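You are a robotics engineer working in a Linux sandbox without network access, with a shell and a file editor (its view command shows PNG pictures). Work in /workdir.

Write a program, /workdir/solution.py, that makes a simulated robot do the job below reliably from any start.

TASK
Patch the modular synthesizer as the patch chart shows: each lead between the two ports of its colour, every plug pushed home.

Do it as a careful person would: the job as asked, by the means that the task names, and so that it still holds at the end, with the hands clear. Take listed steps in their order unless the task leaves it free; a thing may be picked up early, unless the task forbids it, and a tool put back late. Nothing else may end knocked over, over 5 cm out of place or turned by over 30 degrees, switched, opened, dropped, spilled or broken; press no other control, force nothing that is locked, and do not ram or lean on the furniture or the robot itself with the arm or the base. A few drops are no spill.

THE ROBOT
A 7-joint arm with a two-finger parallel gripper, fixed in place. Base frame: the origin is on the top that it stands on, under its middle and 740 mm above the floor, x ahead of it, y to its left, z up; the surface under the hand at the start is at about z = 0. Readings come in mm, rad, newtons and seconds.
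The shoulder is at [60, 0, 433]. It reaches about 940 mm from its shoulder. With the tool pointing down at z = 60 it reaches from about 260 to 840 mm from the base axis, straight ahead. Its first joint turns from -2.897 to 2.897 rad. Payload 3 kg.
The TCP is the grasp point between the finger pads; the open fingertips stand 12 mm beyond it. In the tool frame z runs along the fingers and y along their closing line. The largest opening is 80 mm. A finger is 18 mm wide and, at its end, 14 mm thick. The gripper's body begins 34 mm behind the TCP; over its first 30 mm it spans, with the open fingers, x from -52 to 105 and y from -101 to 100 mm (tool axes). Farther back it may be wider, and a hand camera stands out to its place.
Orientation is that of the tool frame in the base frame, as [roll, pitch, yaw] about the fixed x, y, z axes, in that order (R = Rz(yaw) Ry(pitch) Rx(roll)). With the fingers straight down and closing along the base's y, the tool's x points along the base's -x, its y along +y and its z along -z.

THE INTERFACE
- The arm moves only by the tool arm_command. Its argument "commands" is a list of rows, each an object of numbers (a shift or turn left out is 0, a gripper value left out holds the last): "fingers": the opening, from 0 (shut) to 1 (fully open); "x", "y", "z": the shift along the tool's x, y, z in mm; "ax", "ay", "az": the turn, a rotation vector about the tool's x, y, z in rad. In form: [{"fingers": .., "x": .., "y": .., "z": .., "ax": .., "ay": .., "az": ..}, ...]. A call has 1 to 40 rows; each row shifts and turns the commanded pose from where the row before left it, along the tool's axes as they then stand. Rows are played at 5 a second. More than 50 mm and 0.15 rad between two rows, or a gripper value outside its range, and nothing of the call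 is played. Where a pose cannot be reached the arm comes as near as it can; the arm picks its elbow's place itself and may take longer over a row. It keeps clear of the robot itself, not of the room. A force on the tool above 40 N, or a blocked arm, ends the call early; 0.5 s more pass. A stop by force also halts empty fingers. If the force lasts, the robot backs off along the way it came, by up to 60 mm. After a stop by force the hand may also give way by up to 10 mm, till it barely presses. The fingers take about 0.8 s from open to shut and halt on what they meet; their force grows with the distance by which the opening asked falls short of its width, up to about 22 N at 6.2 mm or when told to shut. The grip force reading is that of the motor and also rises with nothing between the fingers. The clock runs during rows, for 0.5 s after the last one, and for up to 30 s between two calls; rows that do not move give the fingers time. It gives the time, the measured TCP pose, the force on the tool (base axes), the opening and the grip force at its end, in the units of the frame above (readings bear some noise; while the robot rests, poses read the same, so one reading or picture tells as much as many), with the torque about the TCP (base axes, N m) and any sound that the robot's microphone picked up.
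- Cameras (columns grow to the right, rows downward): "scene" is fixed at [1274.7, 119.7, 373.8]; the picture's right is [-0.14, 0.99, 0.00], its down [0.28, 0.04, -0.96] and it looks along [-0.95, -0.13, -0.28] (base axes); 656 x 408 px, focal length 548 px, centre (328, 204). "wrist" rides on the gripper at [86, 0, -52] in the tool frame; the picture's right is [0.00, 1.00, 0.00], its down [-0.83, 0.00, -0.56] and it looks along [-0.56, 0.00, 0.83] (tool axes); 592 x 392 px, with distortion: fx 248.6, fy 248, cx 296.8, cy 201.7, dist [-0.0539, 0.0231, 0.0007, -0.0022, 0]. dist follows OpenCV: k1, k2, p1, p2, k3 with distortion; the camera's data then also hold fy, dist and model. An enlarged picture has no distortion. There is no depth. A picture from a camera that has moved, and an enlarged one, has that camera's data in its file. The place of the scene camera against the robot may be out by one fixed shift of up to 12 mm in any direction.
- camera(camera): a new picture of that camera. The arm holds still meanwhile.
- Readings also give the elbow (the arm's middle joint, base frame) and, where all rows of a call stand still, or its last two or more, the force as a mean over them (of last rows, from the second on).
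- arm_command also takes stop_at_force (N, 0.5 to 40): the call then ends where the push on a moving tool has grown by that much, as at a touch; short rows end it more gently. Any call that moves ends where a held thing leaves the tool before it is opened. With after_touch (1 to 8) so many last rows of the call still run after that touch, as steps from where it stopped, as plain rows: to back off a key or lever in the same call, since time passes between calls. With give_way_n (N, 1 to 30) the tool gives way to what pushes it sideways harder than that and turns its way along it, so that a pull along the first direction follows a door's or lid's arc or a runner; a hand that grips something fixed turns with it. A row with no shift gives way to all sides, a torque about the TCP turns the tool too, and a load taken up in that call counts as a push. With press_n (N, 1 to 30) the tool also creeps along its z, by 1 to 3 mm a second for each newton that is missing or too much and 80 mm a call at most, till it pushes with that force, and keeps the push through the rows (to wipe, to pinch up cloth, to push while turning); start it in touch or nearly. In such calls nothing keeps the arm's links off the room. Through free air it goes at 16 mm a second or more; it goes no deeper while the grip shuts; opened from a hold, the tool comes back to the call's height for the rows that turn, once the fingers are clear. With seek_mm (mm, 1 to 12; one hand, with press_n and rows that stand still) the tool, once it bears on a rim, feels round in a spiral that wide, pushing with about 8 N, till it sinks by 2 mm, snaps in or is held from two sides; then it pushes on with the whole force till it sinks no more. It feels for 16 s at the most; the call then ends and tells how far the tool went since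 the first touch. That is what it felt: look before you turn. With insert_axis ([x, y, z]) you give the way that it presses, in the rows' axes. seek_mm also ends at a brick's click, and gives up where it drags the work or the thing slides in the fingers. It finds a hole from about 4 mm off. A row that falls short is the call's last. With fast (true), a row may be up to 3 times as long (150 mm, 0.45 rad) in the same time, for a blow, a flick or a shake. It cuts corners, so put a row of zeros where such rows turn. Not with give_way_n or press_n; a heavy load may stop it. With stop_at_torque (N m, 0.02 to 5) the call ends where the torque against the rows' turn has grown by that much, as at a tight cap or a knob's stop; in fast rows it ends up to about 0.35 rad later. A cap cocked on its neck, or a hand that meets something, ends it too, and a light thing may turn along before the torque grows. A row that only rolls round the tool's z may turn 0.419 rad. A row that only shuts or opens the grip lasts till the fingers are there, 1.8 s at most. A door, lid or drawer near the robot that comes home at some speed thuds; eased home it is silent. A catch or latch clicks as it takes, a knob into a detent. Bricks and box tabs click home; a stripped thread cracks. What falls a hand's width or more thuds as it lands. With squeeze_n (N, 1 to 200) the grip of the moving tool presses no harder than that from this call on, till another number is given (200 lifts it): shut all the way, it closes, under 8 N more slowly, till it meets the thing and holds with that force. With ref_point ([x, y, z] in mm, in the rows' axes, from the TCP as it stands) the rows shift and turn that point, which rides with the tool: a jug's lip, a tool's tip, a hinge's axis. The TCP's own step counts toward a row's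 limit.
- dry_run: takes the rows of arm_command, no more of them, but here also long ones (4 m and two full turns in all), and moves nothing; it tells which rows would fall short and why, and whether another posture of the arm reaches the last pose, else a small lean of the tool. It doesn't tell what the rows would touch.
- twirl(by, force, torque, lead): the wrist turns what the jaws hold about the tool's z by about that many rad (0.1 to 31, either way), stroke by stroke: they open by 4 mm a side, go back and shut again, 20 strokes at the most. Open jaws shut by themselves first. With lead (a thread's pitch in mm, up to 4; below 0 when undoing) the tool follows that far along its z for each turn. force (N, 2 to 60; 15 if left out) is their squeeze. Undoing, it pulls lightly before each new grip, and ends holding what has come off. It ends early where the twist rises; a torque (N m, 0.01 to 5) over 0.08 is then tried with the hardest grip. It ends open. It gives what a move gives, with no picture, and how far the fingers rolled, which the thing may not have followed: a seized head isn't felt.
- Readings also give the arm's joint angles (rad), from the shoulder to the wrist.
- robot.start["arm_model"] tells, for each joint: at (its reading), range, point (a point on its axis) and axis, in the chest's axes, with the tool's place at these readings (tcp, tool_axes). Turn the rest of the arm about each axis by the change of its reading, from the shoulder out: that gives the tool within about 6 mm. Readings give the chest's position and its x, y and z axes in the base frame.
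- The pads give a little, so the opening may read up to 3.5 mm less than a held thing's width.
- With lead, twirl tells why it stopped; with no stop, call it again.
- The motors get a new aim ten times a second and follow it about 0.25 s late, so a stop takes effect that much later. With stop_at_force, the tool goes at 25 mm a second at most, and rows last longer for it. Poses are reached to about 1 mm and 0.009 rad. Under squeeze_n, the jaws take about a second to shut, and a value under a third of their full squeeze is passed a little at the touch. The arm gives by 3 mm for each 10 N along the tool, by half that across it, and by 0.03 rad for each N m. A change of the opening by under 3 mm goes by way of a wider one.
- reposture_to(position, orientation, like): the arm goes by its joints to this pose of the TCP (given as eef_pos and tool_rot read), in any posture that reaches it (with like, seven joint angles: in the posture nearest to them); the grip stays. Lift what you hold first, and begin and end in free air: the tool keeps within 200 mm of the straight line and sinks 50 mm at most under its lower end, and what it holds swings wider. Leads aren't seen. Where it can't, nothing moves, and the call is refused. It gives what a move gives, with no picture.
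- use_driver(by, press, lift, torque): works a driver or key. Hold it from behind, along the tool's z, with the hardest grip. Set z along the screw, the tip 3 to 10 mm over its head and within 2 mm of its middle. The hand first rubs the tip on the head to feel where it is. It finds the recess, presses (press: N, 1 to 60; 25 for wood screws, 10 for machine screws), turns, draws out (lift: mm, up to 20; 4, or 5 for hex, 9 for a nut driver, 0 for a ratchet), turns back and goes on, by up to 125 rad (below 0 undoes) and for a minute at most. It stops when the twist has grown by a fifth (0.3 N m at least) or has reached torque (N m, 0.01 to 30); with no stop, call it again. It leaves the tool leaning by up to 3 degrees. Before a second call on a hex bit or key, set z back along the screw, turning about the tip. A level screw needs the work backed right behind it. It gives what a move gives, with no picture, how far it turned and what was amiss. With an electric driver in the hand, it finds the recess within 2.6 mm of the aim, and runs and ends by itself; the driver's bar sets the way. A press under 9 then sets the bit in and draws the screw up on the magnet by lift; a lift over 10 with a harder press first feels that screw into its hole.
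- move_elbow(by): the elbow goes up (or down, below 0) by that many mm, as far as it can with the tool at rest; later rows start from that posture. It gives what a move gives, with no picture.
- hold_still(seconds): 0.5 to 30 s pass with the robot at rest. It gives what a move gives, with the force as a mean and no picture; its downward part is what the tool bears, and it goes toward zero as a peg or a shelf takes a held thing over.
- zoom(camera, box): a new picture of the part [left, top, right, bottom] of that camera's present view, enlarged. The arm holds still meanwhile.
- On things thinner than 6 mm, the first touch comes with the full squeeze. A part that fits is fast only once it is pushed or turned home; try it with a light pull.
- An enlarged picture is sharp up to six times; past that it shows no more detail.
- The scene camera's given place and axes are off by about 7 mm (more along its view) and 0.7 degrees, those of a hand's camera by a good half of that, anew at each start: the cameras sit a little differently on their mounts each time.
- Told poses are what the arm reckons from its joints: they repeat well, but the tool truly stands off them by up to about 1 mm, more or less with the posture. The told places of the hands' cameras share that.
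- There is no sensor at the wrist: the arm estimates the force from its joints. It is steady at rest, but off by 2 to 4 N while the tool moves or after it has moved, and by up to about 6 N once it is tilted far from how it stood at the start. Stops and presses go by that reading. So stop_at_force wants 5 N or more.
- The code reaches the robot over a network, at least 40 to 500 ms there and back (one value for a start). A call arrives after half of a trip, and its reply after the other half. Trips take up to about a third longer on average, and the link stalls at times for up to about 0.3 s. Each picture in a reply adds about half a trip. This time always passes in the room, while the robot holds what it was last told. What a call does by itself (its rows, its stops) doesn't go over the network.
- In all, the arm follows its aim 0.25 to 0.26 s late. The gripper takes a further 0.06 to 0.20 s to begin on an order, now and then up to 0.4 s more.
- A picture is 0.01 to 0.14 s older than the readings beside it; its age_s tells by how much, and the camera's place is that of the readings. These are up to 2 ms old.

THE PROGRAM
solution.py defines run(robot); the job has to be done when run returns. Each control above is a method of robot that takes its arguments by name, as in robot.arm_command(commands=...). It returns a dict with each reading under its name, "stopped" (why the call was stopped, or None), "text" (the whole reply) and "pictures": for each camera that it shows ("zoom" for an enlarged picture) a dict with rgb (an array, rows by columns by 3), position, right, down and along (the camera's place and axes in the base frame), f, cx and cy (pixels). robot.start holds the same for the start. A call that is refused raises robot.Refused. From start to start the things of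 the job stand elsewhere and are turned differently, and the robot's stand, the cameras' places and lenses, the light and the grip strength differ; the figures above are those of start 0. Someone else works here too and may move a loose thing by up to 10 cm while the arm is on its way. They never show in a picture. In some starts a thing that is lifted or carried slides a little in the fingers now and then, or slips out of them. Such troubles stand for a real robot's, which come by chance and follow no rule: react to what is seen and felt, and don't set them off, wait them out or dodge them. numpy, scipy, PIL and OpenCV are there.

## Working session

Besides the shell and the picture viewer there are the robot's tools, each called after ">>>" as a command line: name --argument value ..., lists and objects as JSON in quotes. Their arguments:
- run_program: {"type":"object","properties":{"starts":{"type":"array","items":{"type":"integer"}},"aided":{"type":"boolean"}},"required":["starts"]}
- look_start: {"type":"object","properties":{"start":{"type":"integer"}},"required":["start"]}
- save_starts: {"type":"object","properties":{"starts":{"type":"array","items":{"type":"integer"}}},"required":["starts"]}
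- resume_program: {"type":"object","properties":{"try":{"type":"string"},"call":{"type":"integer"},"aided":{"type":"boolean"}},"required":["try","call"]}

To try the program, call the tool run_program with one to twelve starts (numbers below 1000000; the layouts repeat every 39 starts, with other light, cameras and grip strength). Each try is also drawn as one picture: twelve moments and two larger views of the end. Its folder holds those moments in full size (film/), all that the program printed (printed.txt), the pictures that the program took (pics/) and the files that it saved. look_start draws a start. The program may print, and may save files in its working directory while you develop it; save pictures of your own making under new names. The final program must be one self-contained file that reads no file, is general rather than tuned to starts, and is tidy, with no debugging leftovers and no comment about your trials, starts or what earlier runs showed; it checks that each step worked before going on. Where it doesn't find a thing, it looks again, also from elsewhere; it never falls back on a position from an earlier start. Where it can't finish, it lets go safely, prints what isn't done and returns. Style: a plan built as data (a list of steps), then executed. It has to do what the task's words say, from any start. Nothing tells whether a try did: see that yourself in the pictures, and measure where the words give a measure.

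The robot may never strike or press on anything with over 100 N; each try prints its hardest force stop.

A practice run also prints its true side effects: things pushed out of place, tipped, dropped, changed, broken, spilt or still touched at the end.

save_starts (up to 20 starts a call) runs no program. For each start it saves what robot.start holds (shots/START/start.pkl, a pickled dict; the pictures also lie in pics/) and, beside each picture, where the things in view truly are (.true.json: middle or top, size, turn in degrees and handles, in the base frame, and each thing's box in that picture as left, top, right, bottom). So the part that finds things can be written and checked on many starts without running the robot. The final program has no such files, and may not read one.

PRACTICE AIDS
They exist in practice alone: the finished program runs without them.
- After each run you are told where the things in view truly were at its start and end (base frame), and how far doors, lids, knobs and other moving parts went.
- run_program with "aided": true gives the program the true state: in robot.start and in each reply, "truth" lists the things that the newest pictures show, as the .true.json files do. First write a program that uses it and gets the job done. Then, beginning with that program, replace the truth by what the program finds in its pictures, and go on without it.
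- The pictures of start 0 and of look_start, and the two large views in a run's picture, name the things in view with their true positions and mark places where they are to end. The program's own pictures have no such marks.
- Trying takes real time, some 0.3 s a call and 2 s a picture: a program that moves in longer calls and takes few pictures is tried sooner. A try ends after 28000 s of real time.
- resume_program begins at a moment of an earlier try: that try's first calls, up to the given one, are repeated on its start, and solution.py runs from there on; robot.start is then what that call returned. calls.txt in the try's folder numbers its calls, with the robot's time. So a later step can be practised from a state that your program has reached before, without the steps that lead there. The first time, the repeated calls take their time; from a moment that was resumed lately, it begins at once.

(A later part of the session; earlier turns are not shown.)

```bash
cd /workdir; cat src/e_plan.py
```

```text
# ---------------------------------------------------------------- room for the hand

def box_surface(low, high, spacing):
    ticks = [np.linspace(a, b, int(np.ceil((b - a) / spacing)) + 1) for a, b in zip(low, high)]
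    points = np.array(list(itertools.product(*ticks)))
    return points[(np.isclose(points, low) | np.isclose(points, high)).any(1)]


def box_distance(points, low, high):
    low, high = np.asarray(low), np.asarray(high)
    beyond = [np.maximum(low[..., k] - points[..., k], points[..., k] - high[..., k]) for k in range(3)]
    return np.sqrt(sum(np.maximum(b, 0) ** 2 for b in beyond)) + np.minimum(np.max(beyond, axis=0), 0)


def from_hands(points, hands, boxes):
    """For each pose of the hand, how far each point is from the nearest of these boxes on it."""
    local = np.array([hand.local(points) for hand in hands], np.float32)
    return np.min([box_distance(local, low, high) for low, high in boxes.astype(np.float32)], axis=0)


def brushing(cable, hands):
    """For each pose: about how many of the cable's points the hand touches or has between its fingers."""
    boxes = np.vstack([BODY_BOXES, [[FINGER_BOXES[1, 0], FINGER_BOXES[0, 1]]]])
    return np.clip(1 - from_hands(cable, hands, boxes) / 7, 0, 1.5).sum(1)


def beads(spots, height, radius):
    """Upright rods as balls: rows of x, y, z and radius."""
    return np.reshape([[*(spot + UP * z), radius] for spot in spots for z in np.linspace(0, height, 6)], (-1, 4))


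BODY_POINTS = np.vstack([box_surface(low, high, 14 if high[2] > -100 else 45) for low, high in BODY_BOXES])
FINGER_POINTS = np.vstack([box_surface(low, high, 9) for low, high in FINGER_BOXES])


class Room:
    """What the hand and the arm have to keep clear of: blocks and rigid balls, and, if they can, cables."""

    def __init__(self, panel=None, chart=None, filled=(), cables=(), floor=MAT_THICKNESS):
        self.panel, self.floor, base = panel, floor, Pose(np.zeros(3), np.eye(3))
        self.blocks = [(base, [-2000, -2000, -100], [2000, 2000, floor]), *((base, low, high) for low, high in STAND_BOXES)]
        self.blocks += [block for block in ((panel, CASE_LOW, CASE_HIGH), (chart, CARD_LOW, CARD_HIGH)) if block[0]]
        self.cables = np.vstack([np.zeros((0, 3)), *cables])
        if panel:
            self.jacks = [panel.place(jack_spot(port)) for port in filled]
            self.balls = np.vstack([beads(panel.place(knob_spots()), KNOB_HEIGHT - 6, KNOB_RADIUS),
                                    beads(self.jacks, BODY_LENGTH, BARREL_RADIUS)])

    def gaps(self, points):
        """The distance of each point from the nearest block."""
        return np.min([box_distance(frame.local(points), low, high) for frame, low, high in self.blocks], axis=0)

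    def crowding(self, hands):
        """For each pose: 0 with ample room, more as it gets tight, infinite where the hand would touch a rigid thing."""
        fingers, body = (np.minimum(self.gaps(np.array([hand.place(points) for hand in hands])).min(1),
                                    (from_hands(self.balls[:, :3], hands, boxes) - self.balls[:, 3]).min(1))
                         for points, boxes in ((FINGER_POINTS, FINGER_BOXES), (BODY_POINTS, BODY_BOXES)))
        cost = excess(14 - body, 5) + excess(5 - fingers, 5) + brushing(self.cables, hands) / 14
        return np.where((fingers > 0.5) & (body > 2), cost, np.inf)

    def crowding_along(self, path):
        return self.crowding([pose for pose in poses_along(path, 40) if pose.at[2] < 290] or path[-1:]).max()

    def snagging(self, tips):
        """The cost of an upright plug's tip going through these places, where it might hook a cable or pin it down."""
        swept = np.vstack([np.linspace(start, end, 12) for start, end in zip(tips, tips[1:])])
        near = self.cables[np.linalg.norm(self.cables - tips[-1], axis=1) < 130]
        return np.clip(1.5 - distances(near, swept + UP * TIP_LENGTH / 2).min(1) / 10, 0, 1).sum() / 1.5


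# ---------------------------------------------------------------- grips and routes

Grip = namedtuple("Grip", "cost plug hand held")
Route = namedtuple("Route", "grip side descent lift carry leaving")

# Angles in degrees between plug and fingers, with their costs. Above 0 the tip points to the camera's side.
SLANTS = {36: 0.4, 40: 0.1, 43: 0, 48: 0.1, 54: 0.4, 60: 1, -45: 2.5, -54: 2, -62: 1.7, -72: 1.7, -84: 2}
# Angles in degrees from the synthesizer's front at which a lead's free end may be laid, with their costs.
TRAILS = {0: 0, -15: 0.3, 15: 0.3, -30: 0.8, 30: 0.8, -45: 1.8, 45: 1.8, -60: 3, 60: 3, -80: 5}
# Heights of the tip as it arrives above the jack, with their costs: over the cables, or under them.
ARRIVALS = {25: 0, 7: 0.6, 70: 0.8}


def held_plug(slant, depth):
    """A plug in the tool frame, at `slant` to the fingers, whose corner reaches `depth` past its axis."""
    axis = np.array([np.sin(abs(slant)), np.cos(slant)])
    point = FINGER_CORNER * [-1, 1] - depth * np.array([-axis[1], axis[0]])
    enters, leaves = (-FINGER_CORNER[0] - point[0]) / axis[0], np.min((FINGER_CORNER - point) / axis)
    x, z = point + axis * ((enters + leaves) / 2 + GRIP_SPOT)
    return Plug(np.array([x * np.sign(slant), 0, z]), np.array([np.sin(slant), 0, np.cos(slant)]))


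def hand_holding(held, plug, side):
    """The hand pose at which `held` coincides with `plug`, the hand leaning out to `side` of it."""
    return Pose(plug.front, axes_from(plug.axis, side)) @ Pose(held.front, axes_from(held.axis, -UP)).inverse()


def hand_over(held, spot, side):
    """The hand pose at which the held plug stands upright with its tip at the spot."""
    return hand_holding(held, Plug(spot + UP * TIP_LENGTH, -UP), side)


def before(hand, by):
    """The pose on the way down to a grip."""
    return hand.shifted(unit(UP - hand.axes[:, 2]) * by)


def grips_for(plug, cable, room):
    """Ways to take hold of a loose plug: rolled round it, or askew, so that the pads turn it as they shut.

    A hand that pushes the plug's own cable moves the plug, so that costs as much as touching other leads.
    """
    upper, spot = unit(UP - plug.axis * plug.axis[2] + 1e-6), plug.front - plug.axis * GRIP_SPOT
    if abs(plug.axis[2]) > 0.8:
        stances = [(roll, 0, 0) for roll in range(-180, 180, 20)]
    else:
        stances = [(roll, skew, (roll / 40) ** 2 + (skew / 14) ** 2) for roll in (0, -12, 12, -25, 25) for skew in (0, -12, 12, -22, 22)]
    cables = np.vstack([cable[np.linalg.norm(cable - spot, axis=1) > 28], room.cables[np.linalg.norm(room.cables - spot, axis=1) < 50]])
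    depths, grips = np.array([10.5, 9, 7, 5.2, 4.2, 3.4]), []
    for (slant, penalty), (roll, skew, awkwardness) in itertools.product(SLANTS.items(), stances):
        axis = turn(upper * np.radians(skew)) @ plug.axis
        helds = [held_plug(np.radians(slant), depth) for depth in depths]
        hands = [hand_holding(held, Plug(spot + axis * GRIP_SPOT, axis), turn(axis * np.radians(roll)) @ upper) for held in helds]
        costs = room.crowding(hands) + (depths[0] - depths) / 5
        best = np.argmin(costs)
        touching = brushing(cables, [before(hands[best], by) for by in (0, 12, 25, 45)]).max() / 2
        grips.append(Grip(costs[best] + penalty + awkwardness + touching, plug, hands[best], helds[best]))
    return [grip for grip in grips if np.isfinite(grip.cost)]


def swing_between(start, goal):
    return wrapped(heading_of(goal) - heading_of(start))


def arrivals(start, jack, direction, room):
    """The tip's last places on its way from `start`, coming in from that direction, with their costs."""
    for height, cost in ARRIVALS.items():
        tips = [jack + direction * 65 + UP * (height + 20), jack + direction * 30 + UP * (height + 3), jack + UP * height]
        yield cost + room.snagging([start, *tips, jack]), tips


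def free_carries(held, jack, side, room):
    """Paths for a lead's first plug: set the hanging end down, then draw the plug to above the jack."""
    for (angle, cost), reach, swing in itertools.product(TRAILS.items(), (205, 170), (0, -0.6, 0.6, -1.2, 1.2)):
        trail, first_side = turn(UP * np.radians(angle)) @ -room.panel.axes[:, 1], turn(UP * swing) @ side
        if max(trail @ side, trail @ first_side) > 0.35 or not 290 < np.linalg.norm((jack + trail * 150)[:2]) < 740:
            continue
        landing = jack + trail * reach
        start = landing + first_side * 55 - UP * (room.gaps(landing + UP * 20) - 20).clip(0, PANEL_HEIGHT - MAT_THICKNESS)
        crossed = distances(room.jacks, np.linspace(jack, landing, 12)).min(1)
        rest = room.panel.local(jack + trail * 135)
        cost += excess(45 - crossed, 22).sum() + (205 - reach) / 60 + abs(swing) * 0.7
        cost += excess(MAT_FRONT + 45 - room.panel.local([landing, start])[:, 1].min(), 25)
        cost += excess(70 - box_distance(rest, CASE_LOW, CASE_HIGH), 15) if rest[1] < CASE_LOW[1] + 20 or abs(rest[0]) > 150 else 0
        for extra, tips in arrivals(start + UP * 120, jack, unit((start - jack) * [1, 1, 0]), room):
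            sides = [turn(UP * swing * share) @ side for share in (1, 1, 0.3, 0.1, 0)]
            yield cost + extra, list(zip([start + UP * 180, start + UP * 120, *tips], sides))


def tethered_carries(grip, jack, side, room, anchor):
    """Paths for a lead's second plug, within the cable's reach of the first."""
    forwards, start = -room.panel.axes[:, 1], tip_of(grip.plug)
    for swing, out, height in itertools.product((0, -0.9, 0.9), (0, 60), (50, 130)):
        direction = turn(UP * swing) @ side
        stage = jack + direction * 85 + forwards * out + UP * height
        span = np.linalg.norm(stage + UP * TIP_LENGTH - anchor)
        cost = abs(swing) / 3 + out / 100 + height / 200 + excess(span - 0.8 * CABLE_LENGTH, 15)
        cost += room.snagging([start + UP * 35, (start + stage) / 2 + UP * height / 2, stage])
        for extra, tips in arrivals(stage, jack, direction, room):
            yield cost + extra, [(tip, side) for tip in (stage, *tips)]


def ways_out(hand, room):
    """From a thing that was let go to a hub, with their costs."""
    back = hand.shifted(-hand.axes[:, 2] * 45)
    clears = ((0, hand.shifted(-hand.axes[:, 2] * 120)), (0.2, back.shifted(UP * 70)))
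    ways = [(cost + extra, [back, clear, between(clear, hub).at_height(max(clear.at[2], 270)), hub])
            for (cost, hub), (extra, clear) in itertools.product(hubs_for(hand), clears)]
    return [(cost + room.crowding_along(way), way) for cost, way in ways]


def ways_in(hand, room):
    """From a hub down to a grip, with their costs; the last pose but one is for a last look at the plug."""
    near = before(hand, 70)
    ways = [(cost, [hub, Pose(near.at, between(near, hub).axes).at_height(max(near.at[2] + 20, 220)), near, hand])
            for cost, hub in hubs_for(hand)]
    return [(cost + room.crowding_along(way[:3]), way) for cost, way in ways]


class Planner:
    """A best-first search for the way to grip a plug and bring it to the jack.

    `anchor` is the jack of the lead's other end, if that is in; routes that are like the `failed` ones cost more.
    Each stage checks one more part of a route and yields what may follow, with the least that it can cost.
    The arm's joints are followed outwards from the seated plug, for each posture that reaches it.
    """

    def __init__(self, linkage, room, jack, anchor, failed):
        self.linkage, self.room, self.jack, self.anchor, self.failed = linkage, room, jack, anchor, failed
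        self.sides = [turn(UP * angle) @ room.panel.axes[:, 1] for angle in np.radians(np.arange(0, 360, 10))]
        self.slants, self.crowdings, self.stances = set(), {}, {}

    def best_route(self, grips):
        order, queue = itertools.count(), []
        likeness = [sum(np.exp(-np.linalg.norm(grip.hand.axes - route.grip.hand.axes) / 0.5) for route in self.failed) for grip in grips]
        found = [(grip.cost + 5 * like, partial(self.take, grip.cost + 5 * like, grip)) for grip, like in zip(grips, likeness)]
        for count in range(2500):
            for cost, stage in found:
                if np.isfinite(cost):
                    heapq.heappush(queue, (cost, next(order), stage))
            if not queue:
                break
            cost, _, stage = heapq.heappop(queue)
            if isinstance(stage, Route):
                trace("route", "slant %.0f" % np.degrees(np.arctan2(stage.grip.held.axis[0], stage.grip.held.axis[2])), "skew %.0f" % np.degrees(stage.grip.plug.axis @ stage.grip.hand.axes[:, 1]), "lean %.0f" % np.degrees(wrapped(azimuth(stage.side) - azimuth(self.room.panel.axes[:, 1]))), "cost %.1f grip %.1f" % (cost, stage.grip.cost), "n", count, "via", *[((p.place(tip_of(stage.grip.held)) - self.jack) @ self.room.panel.axes).round() for p in (stage.carry[-4], stage.carry[-2])])  #DEV
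                return stage
            found = stage()
        trace("route none", count, len(grips))  #DEV
        return None

    def strains(self, postures, path):
        track = self.linkage.follow(postures, path)
        return self.linkage.strain(track, self.room), track[-1]

    def take(self, cost, grip):
        """Check the way to the grip. A first plug needs only the best grip of each slant."""
        if tuple(grip.held.axis) in self.slants:
            return
        postures = self.linkage.postures(grip.hand)
        if len(postures):
            ways = [(extra + self.strains(postures, way[::-1])[0].min(), way) for extra, way in ways_in(grip.hand, self.room)]
            extra, descent = min(ways, key=lambda item: item[0])
            yield cost + extra, partial(self.lean, cost + extra, grip, descent)

    def lean(self, cost, grip, descent):
        """Choose the side that the hand leans to at the jack."""
        slant = tuple(grip.held.axis)
        if slant in self.slants:
            return
        if self.anchor is None:
            self.slants.add(slant)
        hands = [hand_over(grip.held, self.jack - UP * TIP_LENGTH, side) for side in self.sides]
        if tuple(grip.held.front) not in self.crowdings:
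            self.crowdings[tuple(grip.held.front)] = self.room.crowding(hands)
        for side, seated, crowding in zip(self.sides, hands, self.crowdings[tuple(grip.held.front)]):
            total = cost + crowding + (swing_between(grip.hand, seated) / (4 if self.anchor is None else 1.2)) ** 2
            total += sum(1.5 * np.exp(-np.linalg.norm(side - route.side) / 0.4) for route in self.failed)
            yield total, partial(self.seat, total, Route(grip, side, descent, [], None, [seated]))

    def seat(self, cost, route):
        """Check the way out from the jack, and choose the carry."""
        (seated,), stance = route.leaving, tuple(np.r_[route.grip.held.axis, route.side])
        if stance not in self.stances:
            postures, ways = self.linkage.postures(seated), ways_out(seated, self.room)
            strains = np.array([extra + self.strains(postures, [seated] + way)[0] for extra, way in ways])
            easy = np.isfinite(strains).any(0)
            self.stances[stance] = postures[easy], strains.min(0)[easy], [ways[k][1] for k in strains.argmin(0)[easy]]
        postures, strains, exits = self.stances[stance]
        if self.anchor is None:
            carries = free_carries(route.grip.held, self.jack, route.side, self.room)
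        else:
            carries = tethered_carries(route.grip, self.jack, route.side, self.room, self.anchor)
        for extra, places in sorted(carries, key=lambda carry: carry[0])[:12] if len(postures) else []:
            costs = cost + extra + strains
            yield costs.min(), partial(self.carry, costs, route, places, postures, exits)

    def carry(self, costs, route, places, postures, exits):
        """Check the carry, and choose the hub that the arm comes from."""
        hand, carry = route.grip.hand, [hand_over(route.grip.held, tip, side) for tip, side in places]
        if self.anchor is not None:
            lifted = hand.shifted(UP * 35 + unit((self.anchor - route.grip.plug.front) * [1, 1, 0] + 1e-6) * 8)
            carry = [lifted, between(lifted, carry[0]).at_height(max(carry[0].at[2], lifted.at[2]))] + carry
        crowding = self.room.crowding_along(carry)
        if not np.isfinite(crowding):
            return
        strains, postures = self.strains(postures, route.leaving + carry[::-1])
        costs = costs + crowding + strains / 2
        if self.anchor is None:
            hub, above = route.descent[:2]
            lift = [hand.shifted(UP * 40), Pose(hand.at, above.axes).at_height(200), hub]
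            starts = [(extra, [hub], route._replace(lift=lift, carry=[hub] + carry)) for extra, hub in hubs_for(carry[0])]
        else:
            starts = [(0, route.descent, route._replace(carry=carry))]
            starts += [(0.5, way, route._replace(carry=carry, descent=way)) for _, way in ways_in(hand, self.room)]
        for extra, way, whole in starts:
            yield costs.min() + extra, partial(self.begin, costs + extra, whole, postures, exits, way + carry[:1])

    def begin(self, costs, route, postures, exits, way):
        costs = costs + self.strains(postures, way[::-1])[0] / 2
        yield costs.min(), route._replace(leaving=route.leaving + exits[np.argmin(costs)])


def pinches_for(cable, spot, room):
    """Hand poses that pinch the cable from above, best first: near the spot, with room, where it runs level."""
    pinches = []
    for point in cable[distances(cable, np.reshape(room.jacks, (-1, 3)) + UP * 18).min(1, initial=np.inf) > 35]:
        piece = cable[np.linalg.norm(cable - point, axis=1) < 14]
        direction = np.linalg.svd(piece - piece.mean(0))[2][0]
        for heading in azimuth(direction) + np.array([0, np.pi]):
            hand = Pose(piece.mean(0), hand_axes(heading, 0))
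            hand = hand.shifted(UP * max(FINGER_CORNER[1] + 1.5 - room.gaps(hand.at), 0))
            pinches.append((room.crowding([hand])[0] + np.linalg.norm(point - spot) / 30 + 4 * abs(direction[2]), hand))
    return [hand for cost, hand in sorted(pinches, key=lambda pinch: pinch[0]) if np.isfinite(cost)]
```

```bash
cd /workdir; cat src/f_job.py
```

```text
# ---------------------------------------------------------------- the job

Step = namedtuple("Step", "action arguments")


class Job:
    """What is known of the scene, and the actions that the plan's steps name."""

    def __init__(self, robot):
        self.arm = Arm(robot)
        self.panel = self.chart = self.gains = None
        self.patch = {}        # colour -> its two ports
        self.filled = {}       # port -> colour of the plug that is home in it
        self.cables = {}       # colour -> points on that lead, as far as the last look showed it
        self.whereabouts = {}  # colour -> where its loose plugs are expected
        self.failed = defaultdict(list)  # port -> routes that didn't work

    def jack(self, port):
        return self.panel.place(jack_spot(port))

    def anchors(self, colour):
        return [self.jack(port) for port in self.patch[colour] if port in self.filled]

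    @property
    def backwards(self):
        return azimuth(self.panel.axes[:, 1])

    @property
    def table(self):
        return self.panel.at[2] - PANEL_HEIGHT if self.panel else 0.0

    def room(self, but=None):
        cables = [points for colour, points in self.cables.items() if colour != but]
        return Room(self.panel, self.chart, self.filled, cables, self.table + MAT_THICKNESS)

    def in_free_air(self, points):
        """Which points lie where a lead can be."""
        gaps = Room(self.panel, self.chart, floor=self.table).gaps(points)
        return (gaps > 0.5) & (points[..., 2] < self.panel.at[2] + 170) & (self.chart.local(points)[..., 2] > 8)

    # -- looking

    def look_from(self, poses):
        """A view from each of the poses that is in reach; the arm comes and goes by way of a hub."""
        arm, views = self.arm, []
        first, last = (pose if pose.at[2] > HUB_HEIGHT else hub_for(pose, tilted=True) for pose in (poses[0], poses[-1]))
        if not arm.prepare([first, poses[0]], [*poses[1:], last], self.room()):
            return [view for pose in poses for view in self.look_from([pose])] if len(poses) > 1 else []
        for pose in poses:
            arm.move(pose, opening=0)
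            views.append(arm.look())
        arm.move(last)
        return views

    def look_at_panel(self, *places):
        """Views from these eyes in the panel's frame, each with its swing and pitch towards the back."""
        views = self.look_from([self.arm.looking(self.panel.place(eye), self.backwards + swing, pitch) for eye, swing, pitch in places])
        if len(views) < min(len(places), 3):
            raise Setback("too few views are in reach")
        return views

    def look_over(self, *spots):
        """Each colour's silhouettes in views along a zigzag from the first spot to the last; also notes the cables."""
        local = self.panel.local(spots)
        y, height, pitch = (max(local[0, 1], -150), 215, 0.3) if local[0, 1] < -60 else (-10, 275, 0.05)
        xs = np.arange(-400, 400, 10)
        radii = np.linalg.norm(self.panel.place([[x, y, 0] for x in xs])[:, :2], axis=1)
        xs = xs[(radii > 330) & (radii < 740)]
        low = np.clip(local[:, 0].min() - 70, xs.min(), xs.max() - 150)
        high = np.clip(local[:, 0].max() + 70, low + 150, xs.max())
        xs = np.linspace(low, high, max(int(round((high - low) / 85)) + 1, 3))
        xs = xs[::-1] if self.panel.local(self.arm.pose.at)[0] > xs.mean() else xs
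        views = self.look_at_panel(*(((x, y - 10 - 55 * (k % 2), height + 35 * (k % 2)), 0, pitch) for k, x in enumerate(xs)))
        return self.note_cables(views)

    def note_cables(self, views):
        silhouettes = {colour: [Silhouette(view, colour, self.gains) for view in views] for colour in self.patch}
        self.cables = {colour: find_cable(silhouettes[colour], self.in_free_air) for colour in self.patch}
        return silhouettes

    def note_port(self, colour, port, silhouettes):
        """Revise whether the port is filled, where the views leave no doubt."""
        rise = rise_in(silhouettes[colour], self.jack(port))
        trace("rise", colour, port, rise)  #DEV
        if rise is not None and rise < 1.2:
            self.filled[port] = colour
        elif rise is not None and rise > 2.4:
            self.filled.pop(port, None)

    # -- survey

    def find_panel(self):
        arm = self.arm
        arm.move(arm.pose.at_height(max(arm.pose.at[2], HUB_HEIGHT)), opening=0)
        facing, matches, views = azimuth(arm.pose.at), [(0.0, None)], []
        for offset in np.radians([0, -45, 45, -90, 90]):
            bearing = np.clip(facing + offset, -2.4, 2.4)
            matches += map(match_panel, self.look_from([Pose(level(bearing) * 370 + UP * 450, hand_axes(bearing + np.pi, 0.1))]))
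            trace("match", matches[-1][0], matches[-1][1] and matches[-1][1].at)  #DEV
            if matches[-1][0] > 0.66:
                break
        score, panel = max(matches, key=lambda match: match[0])
        if score > 0.5:
            views = self.look_from([arm.looking(panel.at + UP * 330, azimuth(panel.at) + np.pi)])
            score, panel = max([(score, panel), *map(match_panel, views)], key=lambda match: match[0])
        trace("match", score, panel and panel.at)  #DEV
        if score < 0.55:
            raise Setback("the synthesizer wasn't found")
        self.panel = panel
        return views

    def survey(self):
        arm = self.arm
        self.panel = self.chart = None
        overhead = self.find_panel()
        ahead = self.look_at_panel(((90, -70, 300), 0.25, 0.65), ((0, -20, 330), 0, 0.75), ((-90, -70, 300), -0.25, 0.65))
        down = self.look_at_panel(((-130, -110, 270), -0.3, 0.15), ((0, -160, 290), 0, 0.15), ((130, -110, 270), 0.3, 0.15), ((0, -60, 290), 0, 0))
        self.panel = align_columns(overhead + down, self.panel)
        for reach in (14, 4):
            self.panel, arm.correction = adjust_panel(overhead + ahead + down, self.panel, arm.correction, reach)
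        self.gains = white_gains(down, self.panel)
        face, readings = find_chart(ahead, self.panel), []
        for view in ahead:
            with contextlib.suppress(Setback):
                readings.append(read_chart(view, face, self.gains))
        if not readings or any(patch != readings[0][0] for patch, _ in readings):
            raise Setback("the chart couldn't be read")
        self.patch, self.chart = readings[0]
        self.note_cables(down)
        for colour, points in self.cables.items():
            self.whereabouts[colour] = np.median(points, axis=0) if len(points) else self.panel.place([0, -130, 0])
            trace(colour, [len(points)], self.panel.local(self.whereabouts[colour]))  #DEV

    # -- one plug

    def search(self, colour, port):
        """The lead's loose plugs, and the views of them: first where they are expected, then all about the synthesizer."""
        def wanted(points):
            free = [np.linalg.norm(points - anchor - UP * 18, axis=-1) > 22 for anchor in self.anchors(colour)]
            return np.all([self.in_free_air(points), *free], axis=0)

        places = [self.panel.place([x, y, 0]) for y in (-130, 0) for x in (0, -170, 170)]
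        places.sort(key=lambda place: np.linalg.norm(place - self.whereabouts[colour]))
        for place in [self.whereabouts[colour]] + places[:4]:
            silhouettes = self.look_over(place, self.jack(port))
            for own in self.patch[colour]:
                self.note_port(colour, own, silhouettes)
            plugs = [] if port in self.filled else find_plugs(silhouettes[colour], wanted)
            if plugs:
                self.whereabouts[colour] = np.mean([middle_of(plug) for plug in plugs], axis=0)
            if plugs or port in self.filled:
                break
        return plugs, silhouettes[colour]

    def pick(self, colour, route, silhouettes):
        arm, (_, plug, hand, held) = self.arm, route.grip
        arm.move(*route.descent[1:-1], opening=OPENING)
        nearest = sorted(silhouettes, key=lambda silhouette: np.linalg.norm(silhouette.view.pose.at - plug.front))[:3]
        closer, shares = fit_plug(nearest + [Silhouette(arm.look(), colour, self.gains)], plug)
        trace("pick", colour, self.panel.local(plug.front), plug.axis @ self.panel.axes, "refit", closer.front - plug.front, shares, "held", held.front)  #DEV
        if shares[-1] < 0.5 or np.linalg.norm(closer.front - plug.front) > 7:
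            raise Setback(f"the {colour} plug isn't where it was seen")
        hand = Pose(closer.front, axes_from(closer.axis, hand.axes[:, 1])) @ Pose(plug.front, axes_from(plug.axis, hand.axes[:, 1])).inverse() @ hand
        arm.move(before(hand, 14), step=25)
        arm.move(hand, step=8)
        snapshot(self, "grip")  #DEV
        arm.fingers(0)
        trace("grip", arm.opening, arm.pose.at - hand.at)  #DEV
        if not 8.7 < arm.opening < 12:
            raise Setback(f"the fingers missed the {colour} plug's barrel")

    def check_hold(self, colour):
        if self.arm.opening < 7:
            raise Setback(f"the {colour} plug slipped out of the fingers")

    def measure(self, colour, held):
        self.check_hold(colour)
        return fit_held(*self.arm.look_between_fingers(held.front - held.axis * 10), held)

    def push(self, colour, held, jack, force, seek):
        """Press the plug down; tells whether it snapped home, and how far above home it seems to be."""
        snapped = self.arm.press_down(force, seek)
        self.check_hold(colour)
        rise = (self.arm.pose.place(held.front) - jack)[2]
        trace("seek", (self.arm.pose.place(held.front) - jack) @ self.panel.axes, snapped)  #DEV
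        return snapped and rise < 3, rise

    def insert(self, colour, jack, route, room):
        """Feel for the jack and push the plug in; tells whether it snapped home, if it went in at all.

        Further tries aim nearer and farther, the way that the camera judges worst.
        """
        arm, nominal, side = self.arm, route.grip.held, route.side
        for offset in (0, 0, 5, -5, 9, -9):
            held, aim = self.measure(colour, nominal), jack + side * offset
            if not np.isfinite(room.crowding([hand_over(held, aim - UP * 8, side)])[0]):
                raise Setback(f"the {colour} plug has slid too far in the fingers")
            arm.move(hand_over(held, aim + UP * 7, side), step=12)
            arm.move(hand_over(held, aim + UP * 2.5, side), step=8)
            snapshot(self, "aim")  #DEV
            home, rise = self.push(colour, held, jack, 16, 4.5)
            if not home and rise < 7.5:
                home, rise = self.push(colour, held, jack, 23, 1)
            if home or rise < 7.5:
                return home or self.push_again(colour, jack, route, rise)
            arm.move(arm.pose.shifted(UP * (TIP_LENGTH + 9 - rise)), step=12)
        raise Setback(f"the {colour} plug didn't find its jack")

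    def push_again(self, colour, jack, route, rise):
        """Take a new, unstrained grip of a plug that stands about `rise` above home, and push."""
        arm, nominal = self.arm, route.grip.held
        arm.fingers(BARREL_RADIUS * 2 + 7)
        arm.move(hand_over(nominal, jack + UP * (max(rise, 3) - TIP_LENGTH), route.side), step=8)
        arm.fingers(0)
        self.check_hold(colour)
        return arm.press_down(22, 1)

    def put_back(self, route, room, carried):
        """Take a plug that is still in the fingers back to where it lay."""
        arm = self.arm
        arm.fingers(0)
        if arm.opening < 2:
            return
        if route.lift and carried:
            arm.back_along(route.carry)
            if not arm.prepare(route.lift[::-1], [], room):
                return arm.move(*route.carry[1:3], route.carry[2].shifted(-UP * 90), step=20)
        arm.back_along([route.grip.hand.shifted(UP * 4)] + (route.lift or route.carry))

    def bring(self, colour, jack, route, room):
        """Carry the gripped plug to the jack and insert it, or else put it back."""
        arm, carried = self.arm, False
        try:
            if route.lift:
                arm.move(*route.lift, step=30)
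                if not arm.prepare(route.carry + route.leaving[:1], route.leaving[1:], room):
                    raise Setback("the way to the jack is out of reach")
                carried = True
                arm.move(route.carry[1], step=25)
            snapshot(self, "carry")  #DEV
            arm.move(*route.carry[2 if route.lift else 0:], step=18)
            return self.insert(colour, jack, route, room)
        except Setback as setback:  #DEV
            trace("TROUBLE", setback)  #DEV
            snapshot(self, "setback")  #DEV
            self.put_back(route, room, carried)  #DEV
            raise  #DEV
        except Setback:
            self.put_back(route, room, carried)
            raise

    def plug_in(self, colour, port):
        arm, jack = self.arm, self.jack(port)
        plugs, silhouettes = self.search(colour, port)
        if port in self.filled:
            return
        for other, cable in self.cables.items():
            if other != colour and (distances(cable, [jack + UP * 3, jack + UP * 10]).min(1) < 9).sum() > 1:
                self.shift_cable(other, jack)
                raise Setback(f"the {other} lead lay over the jack")
        anchor, room, cable = next(iter(self.anchors(colour)), None), self.room(but=colour), self.cables[colour]
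        grips = [grip for plug in plugs for grip in grips_for(plug, cable, room)]
        route = Planner(arm.linkage, room, jack, anchor, self.failed[port]).best_route(grips)
        if route is None:
            self.shift_cable(colour, self.whereabouts[colour])
            raise Setback(f"no {colour} plug lay where it could be taken")
        self.failed[port].append(route)
        ahead = (route.descent, route.lift) if route.lift else (route.descent + route.carry + route.leaving[:1], route.leaving[1:])
        if not arm.prepare(*ahead, room):
            raise Setback("the way to the plug is out of reach")
        self.pick(colour, route, silhouettes)
        home = self.bring(colour, jack, route, room)
        if route.lift:
            self.whereabouts[colour] = jack + unit((route.carry[2].at - route.side * 55 - jack) * [1, 1, 0]) * 150
        if not home:
            raise Setback(f"the {colour} plug went in without a snap")
        self.filled[port] = colour
        self.failed[port].pop()
        snapshot(self, "in")  #DEV
        self.withdraw()
        snapshot(self, "done")  #DEV

    def shift_cable(self, colour, spot):
        """Pinch a lead near the spot and move it: a patched one up and back, any other onto the mat in front."""
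        arm, room, anchors = self.arm, self.room(but=colour), self.anchors(colour)
        middle = np.mean(anchors or [self.panel.at], axis=0)
        offset = [0, 40, 70] if len(anchors) == 2 else [0, -115 - self.panel.local(middle)[1], 0]
        for hand in pinches_for(self.cables[colour], spot, room)[:12]:
            goal = Pose(middle + self.panel.axes @ offset, hand.axes)
            height = max(hand.at[2], goal.at[2]) + (45 if anchors else 180)
            path = [hub_for(hand), hand.shifted(UP * 40), hand, hand.at_height(height), goal.at_height(height), goal]
            if np.isfinite(room.crowding_along(path[2:])) and arm.prepare(path, [hub_for(goal)], room):
                trace("shift", colour, self.panel.local(hand.at), self.panel.local(goal.at))  #DEV
                arm.move(path[1], opening=OPENING)
                arm.move(hand, step=10)
                arm.fingers(0)
                arm.move(*path[3:], step=15)
                snapshot(self, "setback")  #DEV
                self.whereabouts[colour] = goal.at
                return

    def withdraw(self):
        """Let go and rise to a hub."""
        arm, room = self.arm, self.room()
        arm.fingers(OPENING - 5)
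        for _ in range(5):
            if self.chart is None or arm.pose.at[2] > HUB_HEIGHT - 20:
                return
            costs, ways = zip(*[(cost + arm.strain(way, room), way) for cost, way in ways_out(arm.pose, room)])
            trace("  withdraw", np.array(costs))  #DEV
            with contextlib.suppress(Setback):
                if np.isfinite(min(costs)):
                    arm.move(ways[np.argmin(costs)][0], step=15)
                    arm.move(*ways[np.argmin(costs)][1:], step=35)
                elif arm.pose.at[2] < 200 or not arm.prepare([hub_for(arm.pose)] * 2, [], room):
                    arm.move(before(arm.pose, 20), before(arm.pose, 20).shifted(UP * 50), step=15)

    def inspect(self):
        """Look at every port from the front and from above."""
        silhouettes = self.note_cables(self.look_at_panel(
            ((130, -130, 190), 0.3, 0.55), ((45, -170, 160), 0, 0.75), ((-45, -170, 160), 0, 0.75), ((-130, -130, 190), -0.3, 0.55),
            ((-60, -50, 270), 0, 0.1), ((60, -50, 270), 0, 0.1)))
        for colour, ports in self.patch.items():
            for port in ports:
                self.note_port(colour, port, silhouettes)


def build_plan(patch, filled):
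    """The plugs still to be put in: from right to left along the back row, so that no lead blocks a jack behind it."""
    plan = []
    for colour in sorted(patch, key=lambda colour: max((port.row, port.column) for port in patch[colour]), reverse=True):
        ports = sorted(patch[colour], key=lambda port: (port.row, abs(jack_spot(port)[0])), reverse=True)
        plan += [Step("plug_in", (colour, port)) for port in ports if port not in filled]
    return plan + [Step("inspect", ())]


def execute(job, step, tries=5):
    """Carry a step out, again after each setback; tells whether it was done."""
    for _ in range(tries):
        try:
            checkpoint(job, step)  #DEV
            getattr(job, step.action)(*step.arguments)
            return True
        except Setback as setback:
            trace("SETBACK", setback)  #DEV
            snapshot(job, "setback")  #DEV
            print(f"{step.action}: {setback}")
            job.withdraw()
    return False


def run(robot):
    job = Job(robot)
    if not execute(job, Step("survey", ())):
        print("Not done: no lead is patched, as the synthesizer or its chart couldn't be made out.")
        return
    for _ in range(3):
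        for step in build_plan(job.patch, job.filled):
            execute(job, step)
        missing = [colour for colour, ports in job.patch.items() for port in ports if port not in job.filled]
        if not missing:
            print("All the leads are patched.")
            return
    print(f"Not done: plugs that aren't home: {', '.join(missing)}.")
```

```bash
cd /workdir; cat dev/hooks.py dev/replay.py dev/build.sh dev/log.sh dev/mock.py; ls runs | tail -30
```

```text
# ---- development hooks
import time, traceback, pickle, os
np.set_printoptions(precision=2, suppress=True, linewidth=200)
LIMIT, MOST = 1300, 4
_lines = []; _count = [0]; _t0 = time.time(); _calls = [0]
def trace(*a):
    _lines.append(" ".join(str(round(float(x), 3) if isinstance(x, (float, np.floating)) else x) for x in a).replace("array", "").replace("np.float64", ""))
    open("log.txt", "w").write("\n".join(_lines) + "\n")
def snapshot(job, name):
    if name not in SNAPS or job.panel is None: return
    r = job.arm.robot; pic = r.start["pictures"]["scene"]; P = job.panel.place([0, -50, 20]); d = P - pic["position"]; H, W = pic["rgb"].shape[:2]
    z = d @ pic["along"]; u = pic["cx"] + pic["f"] * (d @ pic["right"]) / z; v = pic["cy"] + pic["f"] * (d @ pic["down"]) / z
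    w = min(W, 520 * pic["f"] / z); h = w * H / W; u = np.clip(u, w / 2, W - w / 2); v = np.clip(v, h / 2, H - h / 2)
    im = r.zoom(camera="scene", box=[float(x) for x in (u - w / 2, v - h / 2, u + w / 2, v + h / 2)])["pictures"]["zoom"]["rgb"]
    _count[0] += 1; cv2.imwrite("s%02d_%s.png" % (_count[0], name), im[:, :, ::-1]); trace("snap", _count[0], name)
def _plain(x):
    if isinstance(x, dict): return {_plain(k): _plain(v) for k, v in x.items()}
    if isinstance(x, (Pose, Plug, Port)): return (type(x).__name__, tuple(x))
    if isinstance(x, (list, tuple)): return type(x)(_plain(v) for v in x)
    return x
def _rich(x):
    if isinstance(x, dict): return {_rich(k): _rich(v) for k, v in x.items()}
    if isinstance(x, tuple) and len(x) == 2 and isinstance(x[0], str) and x[0] in ("Pose", "Plug", "Port"): return globals()[x[0]](*x[1])
    if isinstance(x, (list, tuple)): return type(x)(_rich(v) for v in x)
    return x
_steps = []
def checkpoint(job, step):
    _steps.append(step)
    if job.arm.state["clock"] > LIMIT or _steps.count(step) > MOST: raise RuntimeError("dev limit")
    trace("STEP", step.action, *[a if isinstance(a, str) else "%d%s" % (a[0], "FB"[a[1]]) if isinstance(a, Port) else a for a in step.arguments], job.arm.state["clock"], "call", _calls[0])
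    state = {k: v for k, v in vars(job).items() if k not in ("arm", "failed")}
    pickle.dump(dict(job=_plain(state), correction=job.arm.correction, state={k: v for k, v in job.arm.state.items() if k != "pictures"}), open("state%04d.pkl" % _calls[0], "wb"))
class Counting:
    def __init__(self, robot, start): self._r, self.start, self.Refused = robot, start, robot.Refused
    def __getattr__(self, name):
        def call(**k):
            try: reply = getattr(self._r, name)(**k)
            finally: _calls[0] += 1
            if "heard" in reply["text"] and "press_n" not in k: trace("HEARD", [l for l in reply["text"].split("\n") if "heard" in l])
            return reply
        return call
_run, _Job = run, Job
def run(robot):
    global Job
    try:
        if RESUME:
            folder, call = RESUME; saved = pickle.load(open("/workdir/runs/%s/state%04d.pkl" % (folder, call), "rb")); _calls[0] = call
            start = pickle.load(open("/workdir/runs/%s/start.pkl" % folder, "rb"))
            def Job(r):
                job = _Job(r); vars(job).update(_rich(saved["job"])); job.arm.correction = saved["correction"]; job.arm.state = saved["state"]
                job.survey = lambda: None
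                return job
        else: start = robot.start
        pickle.dump(dict(start), open("start.pkl", "wb"))
        _run(Counting(robot, start))
    except Exception: trace(traceback.format_exc())
    trace("real time", time.time() - _t0)
exec(open('/workdir/dev/offline.py').read())
_h=open('/workdir/dev/hooks.py').read(); exec(_h[_h.index('def _plain'):_h.index('def checkpoint')])
class Dummy:
    class Refused(Exception): pass
def load(run,call):
    r=Dummy(); r.start=pickle.load(open('/workdir/runs/%s/start.pkl'%run,'rb')); sv=pickle.load(open('/workdir/runs/%s/state%04d.pkl'%(run,call),'rb'))
    job=Job(r); vars(job).update(_rich(sv['job'])); job.arm.correction=sv['correction']; job.arm.state=sv['state']; return job
def views_of(job,run,nums): return [View(pic(glob.glob('/workdir/runs/%s/pics/%03d_*.png'%(run,n))[0]),job.arm.correction) for n in nums]
def states(run): return sorted(int(f[-8:-4]) for f in glob.glob('/workdir/runs/%s/state*.pkl'%run))
#!/bin/bash
# dev/build.sh dev "snap names" [run_folder call] | final
cd /workdir
if [ "$1" = final ]; then cat src/[a-z]_*.py | grep -v '#DEV$' > solution.py
else cat src/[a-z]_*.py dev/hooks.py > solution.py; echo "SNAPS = '$2'.split()" >> solution.py
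 if [ -n "$3" ]; then echo "RESUME = ('$3', $4)" >> solution.py; else echo "RESUME = None" >> solution.py; fi; fi
python3 -c "import ast;ast.parse(open('solution.py').read())" && wc -l solution.py
#!/bin/bash
grep -v '  cand\|  move\|^read\|^adjust\|^match\|  prepare\|^chart\|  reposture\|^\(red\|orange\|yellow\|green\|blue\|purple\) \[\|^ \[\|^  rise\|  withdraw\|^rise.*inf$\|^  File\|^    \|^Traceback\|^$' /workdir/runs/$1/log.txt | sed 's/stopped in row 3: it sank and bears again, or is held from two sides; the commanded pose is now the measured one/SANK/; s/; the commanded pose is now the measured one//; s/the tool went since the first touch//; s/Port(column=\(.\), row=\(.\))/\1,\2/; s/  */ /g; s/STEP plug_in/##/' | awk '/^snap/{printf "[%s%s] ", $2, $3; next}{print}' | cut -c1-${2:-170}
"""offline mock: kinematics + planning only. usage: mock.py starts..."""
exec(open('/workdir/dev/offline.py').read())
VERB=os.environ.get('V')
def trace(*a):
    if a[0] in ('route','SETBACK','     try') or VERB: print('   ',*[round(float(x),2) if isinstance(x,(float,np.floating)) else x for x in a])
def snapshot(*a): pass
def checkpoint(*a): pass
PATCH=dict(red=((0,0),(1,0)),orange=((4,1),(5,0)),yellow=((1,1),(3,0)),green=((0,1),(2,0)),blue=((2,1),(4,0)),purple=((3,1),(5,1)))
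U=dict(yellow=-220,blue=-132,purple=-44,red=44,green=132,orange=220)
class Fake:
    class Refused(Exception): pass
    def __init__(s,st): s.start=st; s.L=Linkage(st); s.q=np.array([st['joint angles']]); s.t=0; s.n=0; s.w=80; s.worst=9
    def state(s):
        at,ax,_,_=s.L.forward(s.q); return dict(eef_pos=at[0],tool_rot=Rotation.from_matrix(ax[0]).as_euler('xyz'),stopped=None,text='snap',clock=s.t,gripper_width=9.6,ft_force=[0,0,0],**{'joint angles':s.q[0]})
    def arm_command(s,commands,**o):
        at,ax,_,_=s.L.forward(s.q); p=Pose(at[0],ax[0])
        if 'press_n' in o: p=p.shifted(-UP*16.5); s.t+=4
        for r in commands:
            p=p@Pose(np.array([r.get(k,0) for k in 'xyz']),turn([r.get(k,0) for k in ('ax','ay','az')]))
            for _ in range(2): s.q=s.L.towards(s.q,p)[0]
            s.worst=min(s.worst,s.L.margins(s.q)[0]); s.t+=.2
        s.t+=.8; return s.state()
    def reposture_to(s,position,orientation,like): s.q=np.array([like]); s.n+=1; s.t+=5; return s.state()
def bez(P,n=45):
    t=np.linspace(0,1,n)[:,None]; return (1-t)**3*P[0]+3*t*(1-t)**2*P[1]+3*t*t*(1-t)*P[2]+t**3*P[3]
def mock(start,rng):
    st=pickle.load(open('/workdir/shots/%d/start.pkl'%start,'rb')); o,F=layout(start); panel=Pose(o,F); r=Fake(st); job=Job(r)
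    job.arm.look=lambda:None
    job.arm.move(job.arm.pose.at_height(350)); b=azimuth(job.arm.pose.at)
    job.look_from([Pose(level(b)*370+UP*450,hand_axes(b+np.pi,.1))]); job.look_from([job.arm.looking(o+UP*330,azimuth(o)+np.pi)])
    job.panel=panel
    n1=len(job.look_at_panel(((90, -70, 300), 0.25, 0.65), ((0, -20, 330), 0, 0.75), ((-90, -70, 300), -0.25, 0.65)))
    n2=len(job.look_at_panel(((-130, -110, 270), -0.3, 0.15), ((0, -160, 290), 0, 0.15), ((130, -110, 270), 0.3, 0.15), ((0, -60, 290), 0, 0)))
    if n1+n2<7: print('survey views',n1,n2)
    n=F@unit([rng.uniform(-.09,.03),-.86,.5]); job.chart=Pose(panel.place([rng.uniform(45,80),rng.uniform(242,251),160]),axes_from(n,np.cross(UP,n)))
    job.patch={c:tuple(Port(*p) for p in v) for c,v in PATCH.items()}
    job.whereabouts={c:panel.place([u,-140,-42]) for c,u in U.items()}
    loose={}; shapes={}
    def note_cables(views):
        for c,u in U.items():
            a=job.anchors(c)
            if (c,len(a)) not in shapes:
                if not a:
                    loose[c]=[Plug(panel.place([u+d,-74,-40.5]),F[:,1]) for d in (-22,22)]
                    shapes[c,0]=panel.place(bez(np.array([[u-22,-76,-42],[u-28,-275,-44],[u+28,-275,-44],[u+22,-76,-42]]),60))
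                elif len(a)==1:
                    tr=turn(UP*rng.uniform(-.25,.25))@unit((job.whereabouts[c]-a[0])*[1,1,0]); at=a[0]+tr*rng.uniform(125,175); inc=np.radians(rng.uniform(22,42))
                    l=panel.local(at); at[2]=(57 if abs(l[0])<179 and -41<l[1]<83 else 11)+1.5; ax=turn(UP*rng.uniform(-.5,.5))@tr*np.cos(inc)-UP*np.sin(inc)
                    loose[c]=[Plug(at-ax*14,ax)]; shapes[c,1]=bez(np.array([at-ax*14,at-ax*130,a[0]+UP*190+np.cross(UP,tr)*rng.uniform(-70,70),a[0]]))
                else:
                    f=F[:,1]*rng.uniform(-50,70); shapes[c,2]=bez(np.array([a[0],a[0]+UP*150+f,a[1]+UP*150+f,a[1]]))
            job.cables[c]=shapes[c,len(a)]
        if len(views)<3: print('views',len(views))
        return {c:[c] for c in U}
    job.note_cables=note_cables; job.measure=lambda c,h:h; job.note_port=lambda *a:None
    def pick(colour,route,s): job.arm.move(*route.descent[1:])
    job.pick=pick
    def shift(c,spot): raise Setback('shift '+c)
    job.shift_cable=shift
    global find_plugs
    find_plugs=lambda s,w:loose[s[0]]
    for step in build_plan(job.patch,job.filled):
        t=time.time(); r.worst=9; t0=r.t
        if step.arguments: print('%-6s %d%s'%(step.arguments[0],step.arguments[1][0],'FB'[step.arguments[1][1]]),end='')
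        try: getattr(job,step.action)(*step.arguments)
        except Setback as e:
            print('  FAIL',e); job.filled[step.arguments[1]]=step.arguments[0]; job.whereabouts[step.arguments[0]]=job.jack(step.arguments[1])-F[:,1]*150
        if r.worst<.08 or time.time()-t>12: print('       margin %.2f cpu %.1f'%(r.worst,time.time()-t))
    print('sim time',round(r.t),'repostures',r.n)
if __name__=='__main__':
    for s in sys.argv[1:]:
        print('== start',s); mock(int(s),np.random.default_rng(int(s)))
012_start39
012_start390
012_start429
012_start78
013_start10
013_start117
013_start156
013_start195
013_start39
013_start78
013_start8
014_start0
014_start10
014_start13
014_start6
015_start0
015_start10
015_start13
015_start6
016_start0
016_start10
016_start13
016_start6
017_start10
018_start0
018_start10
018_start13
018_start2
018_start4
018_start6
```

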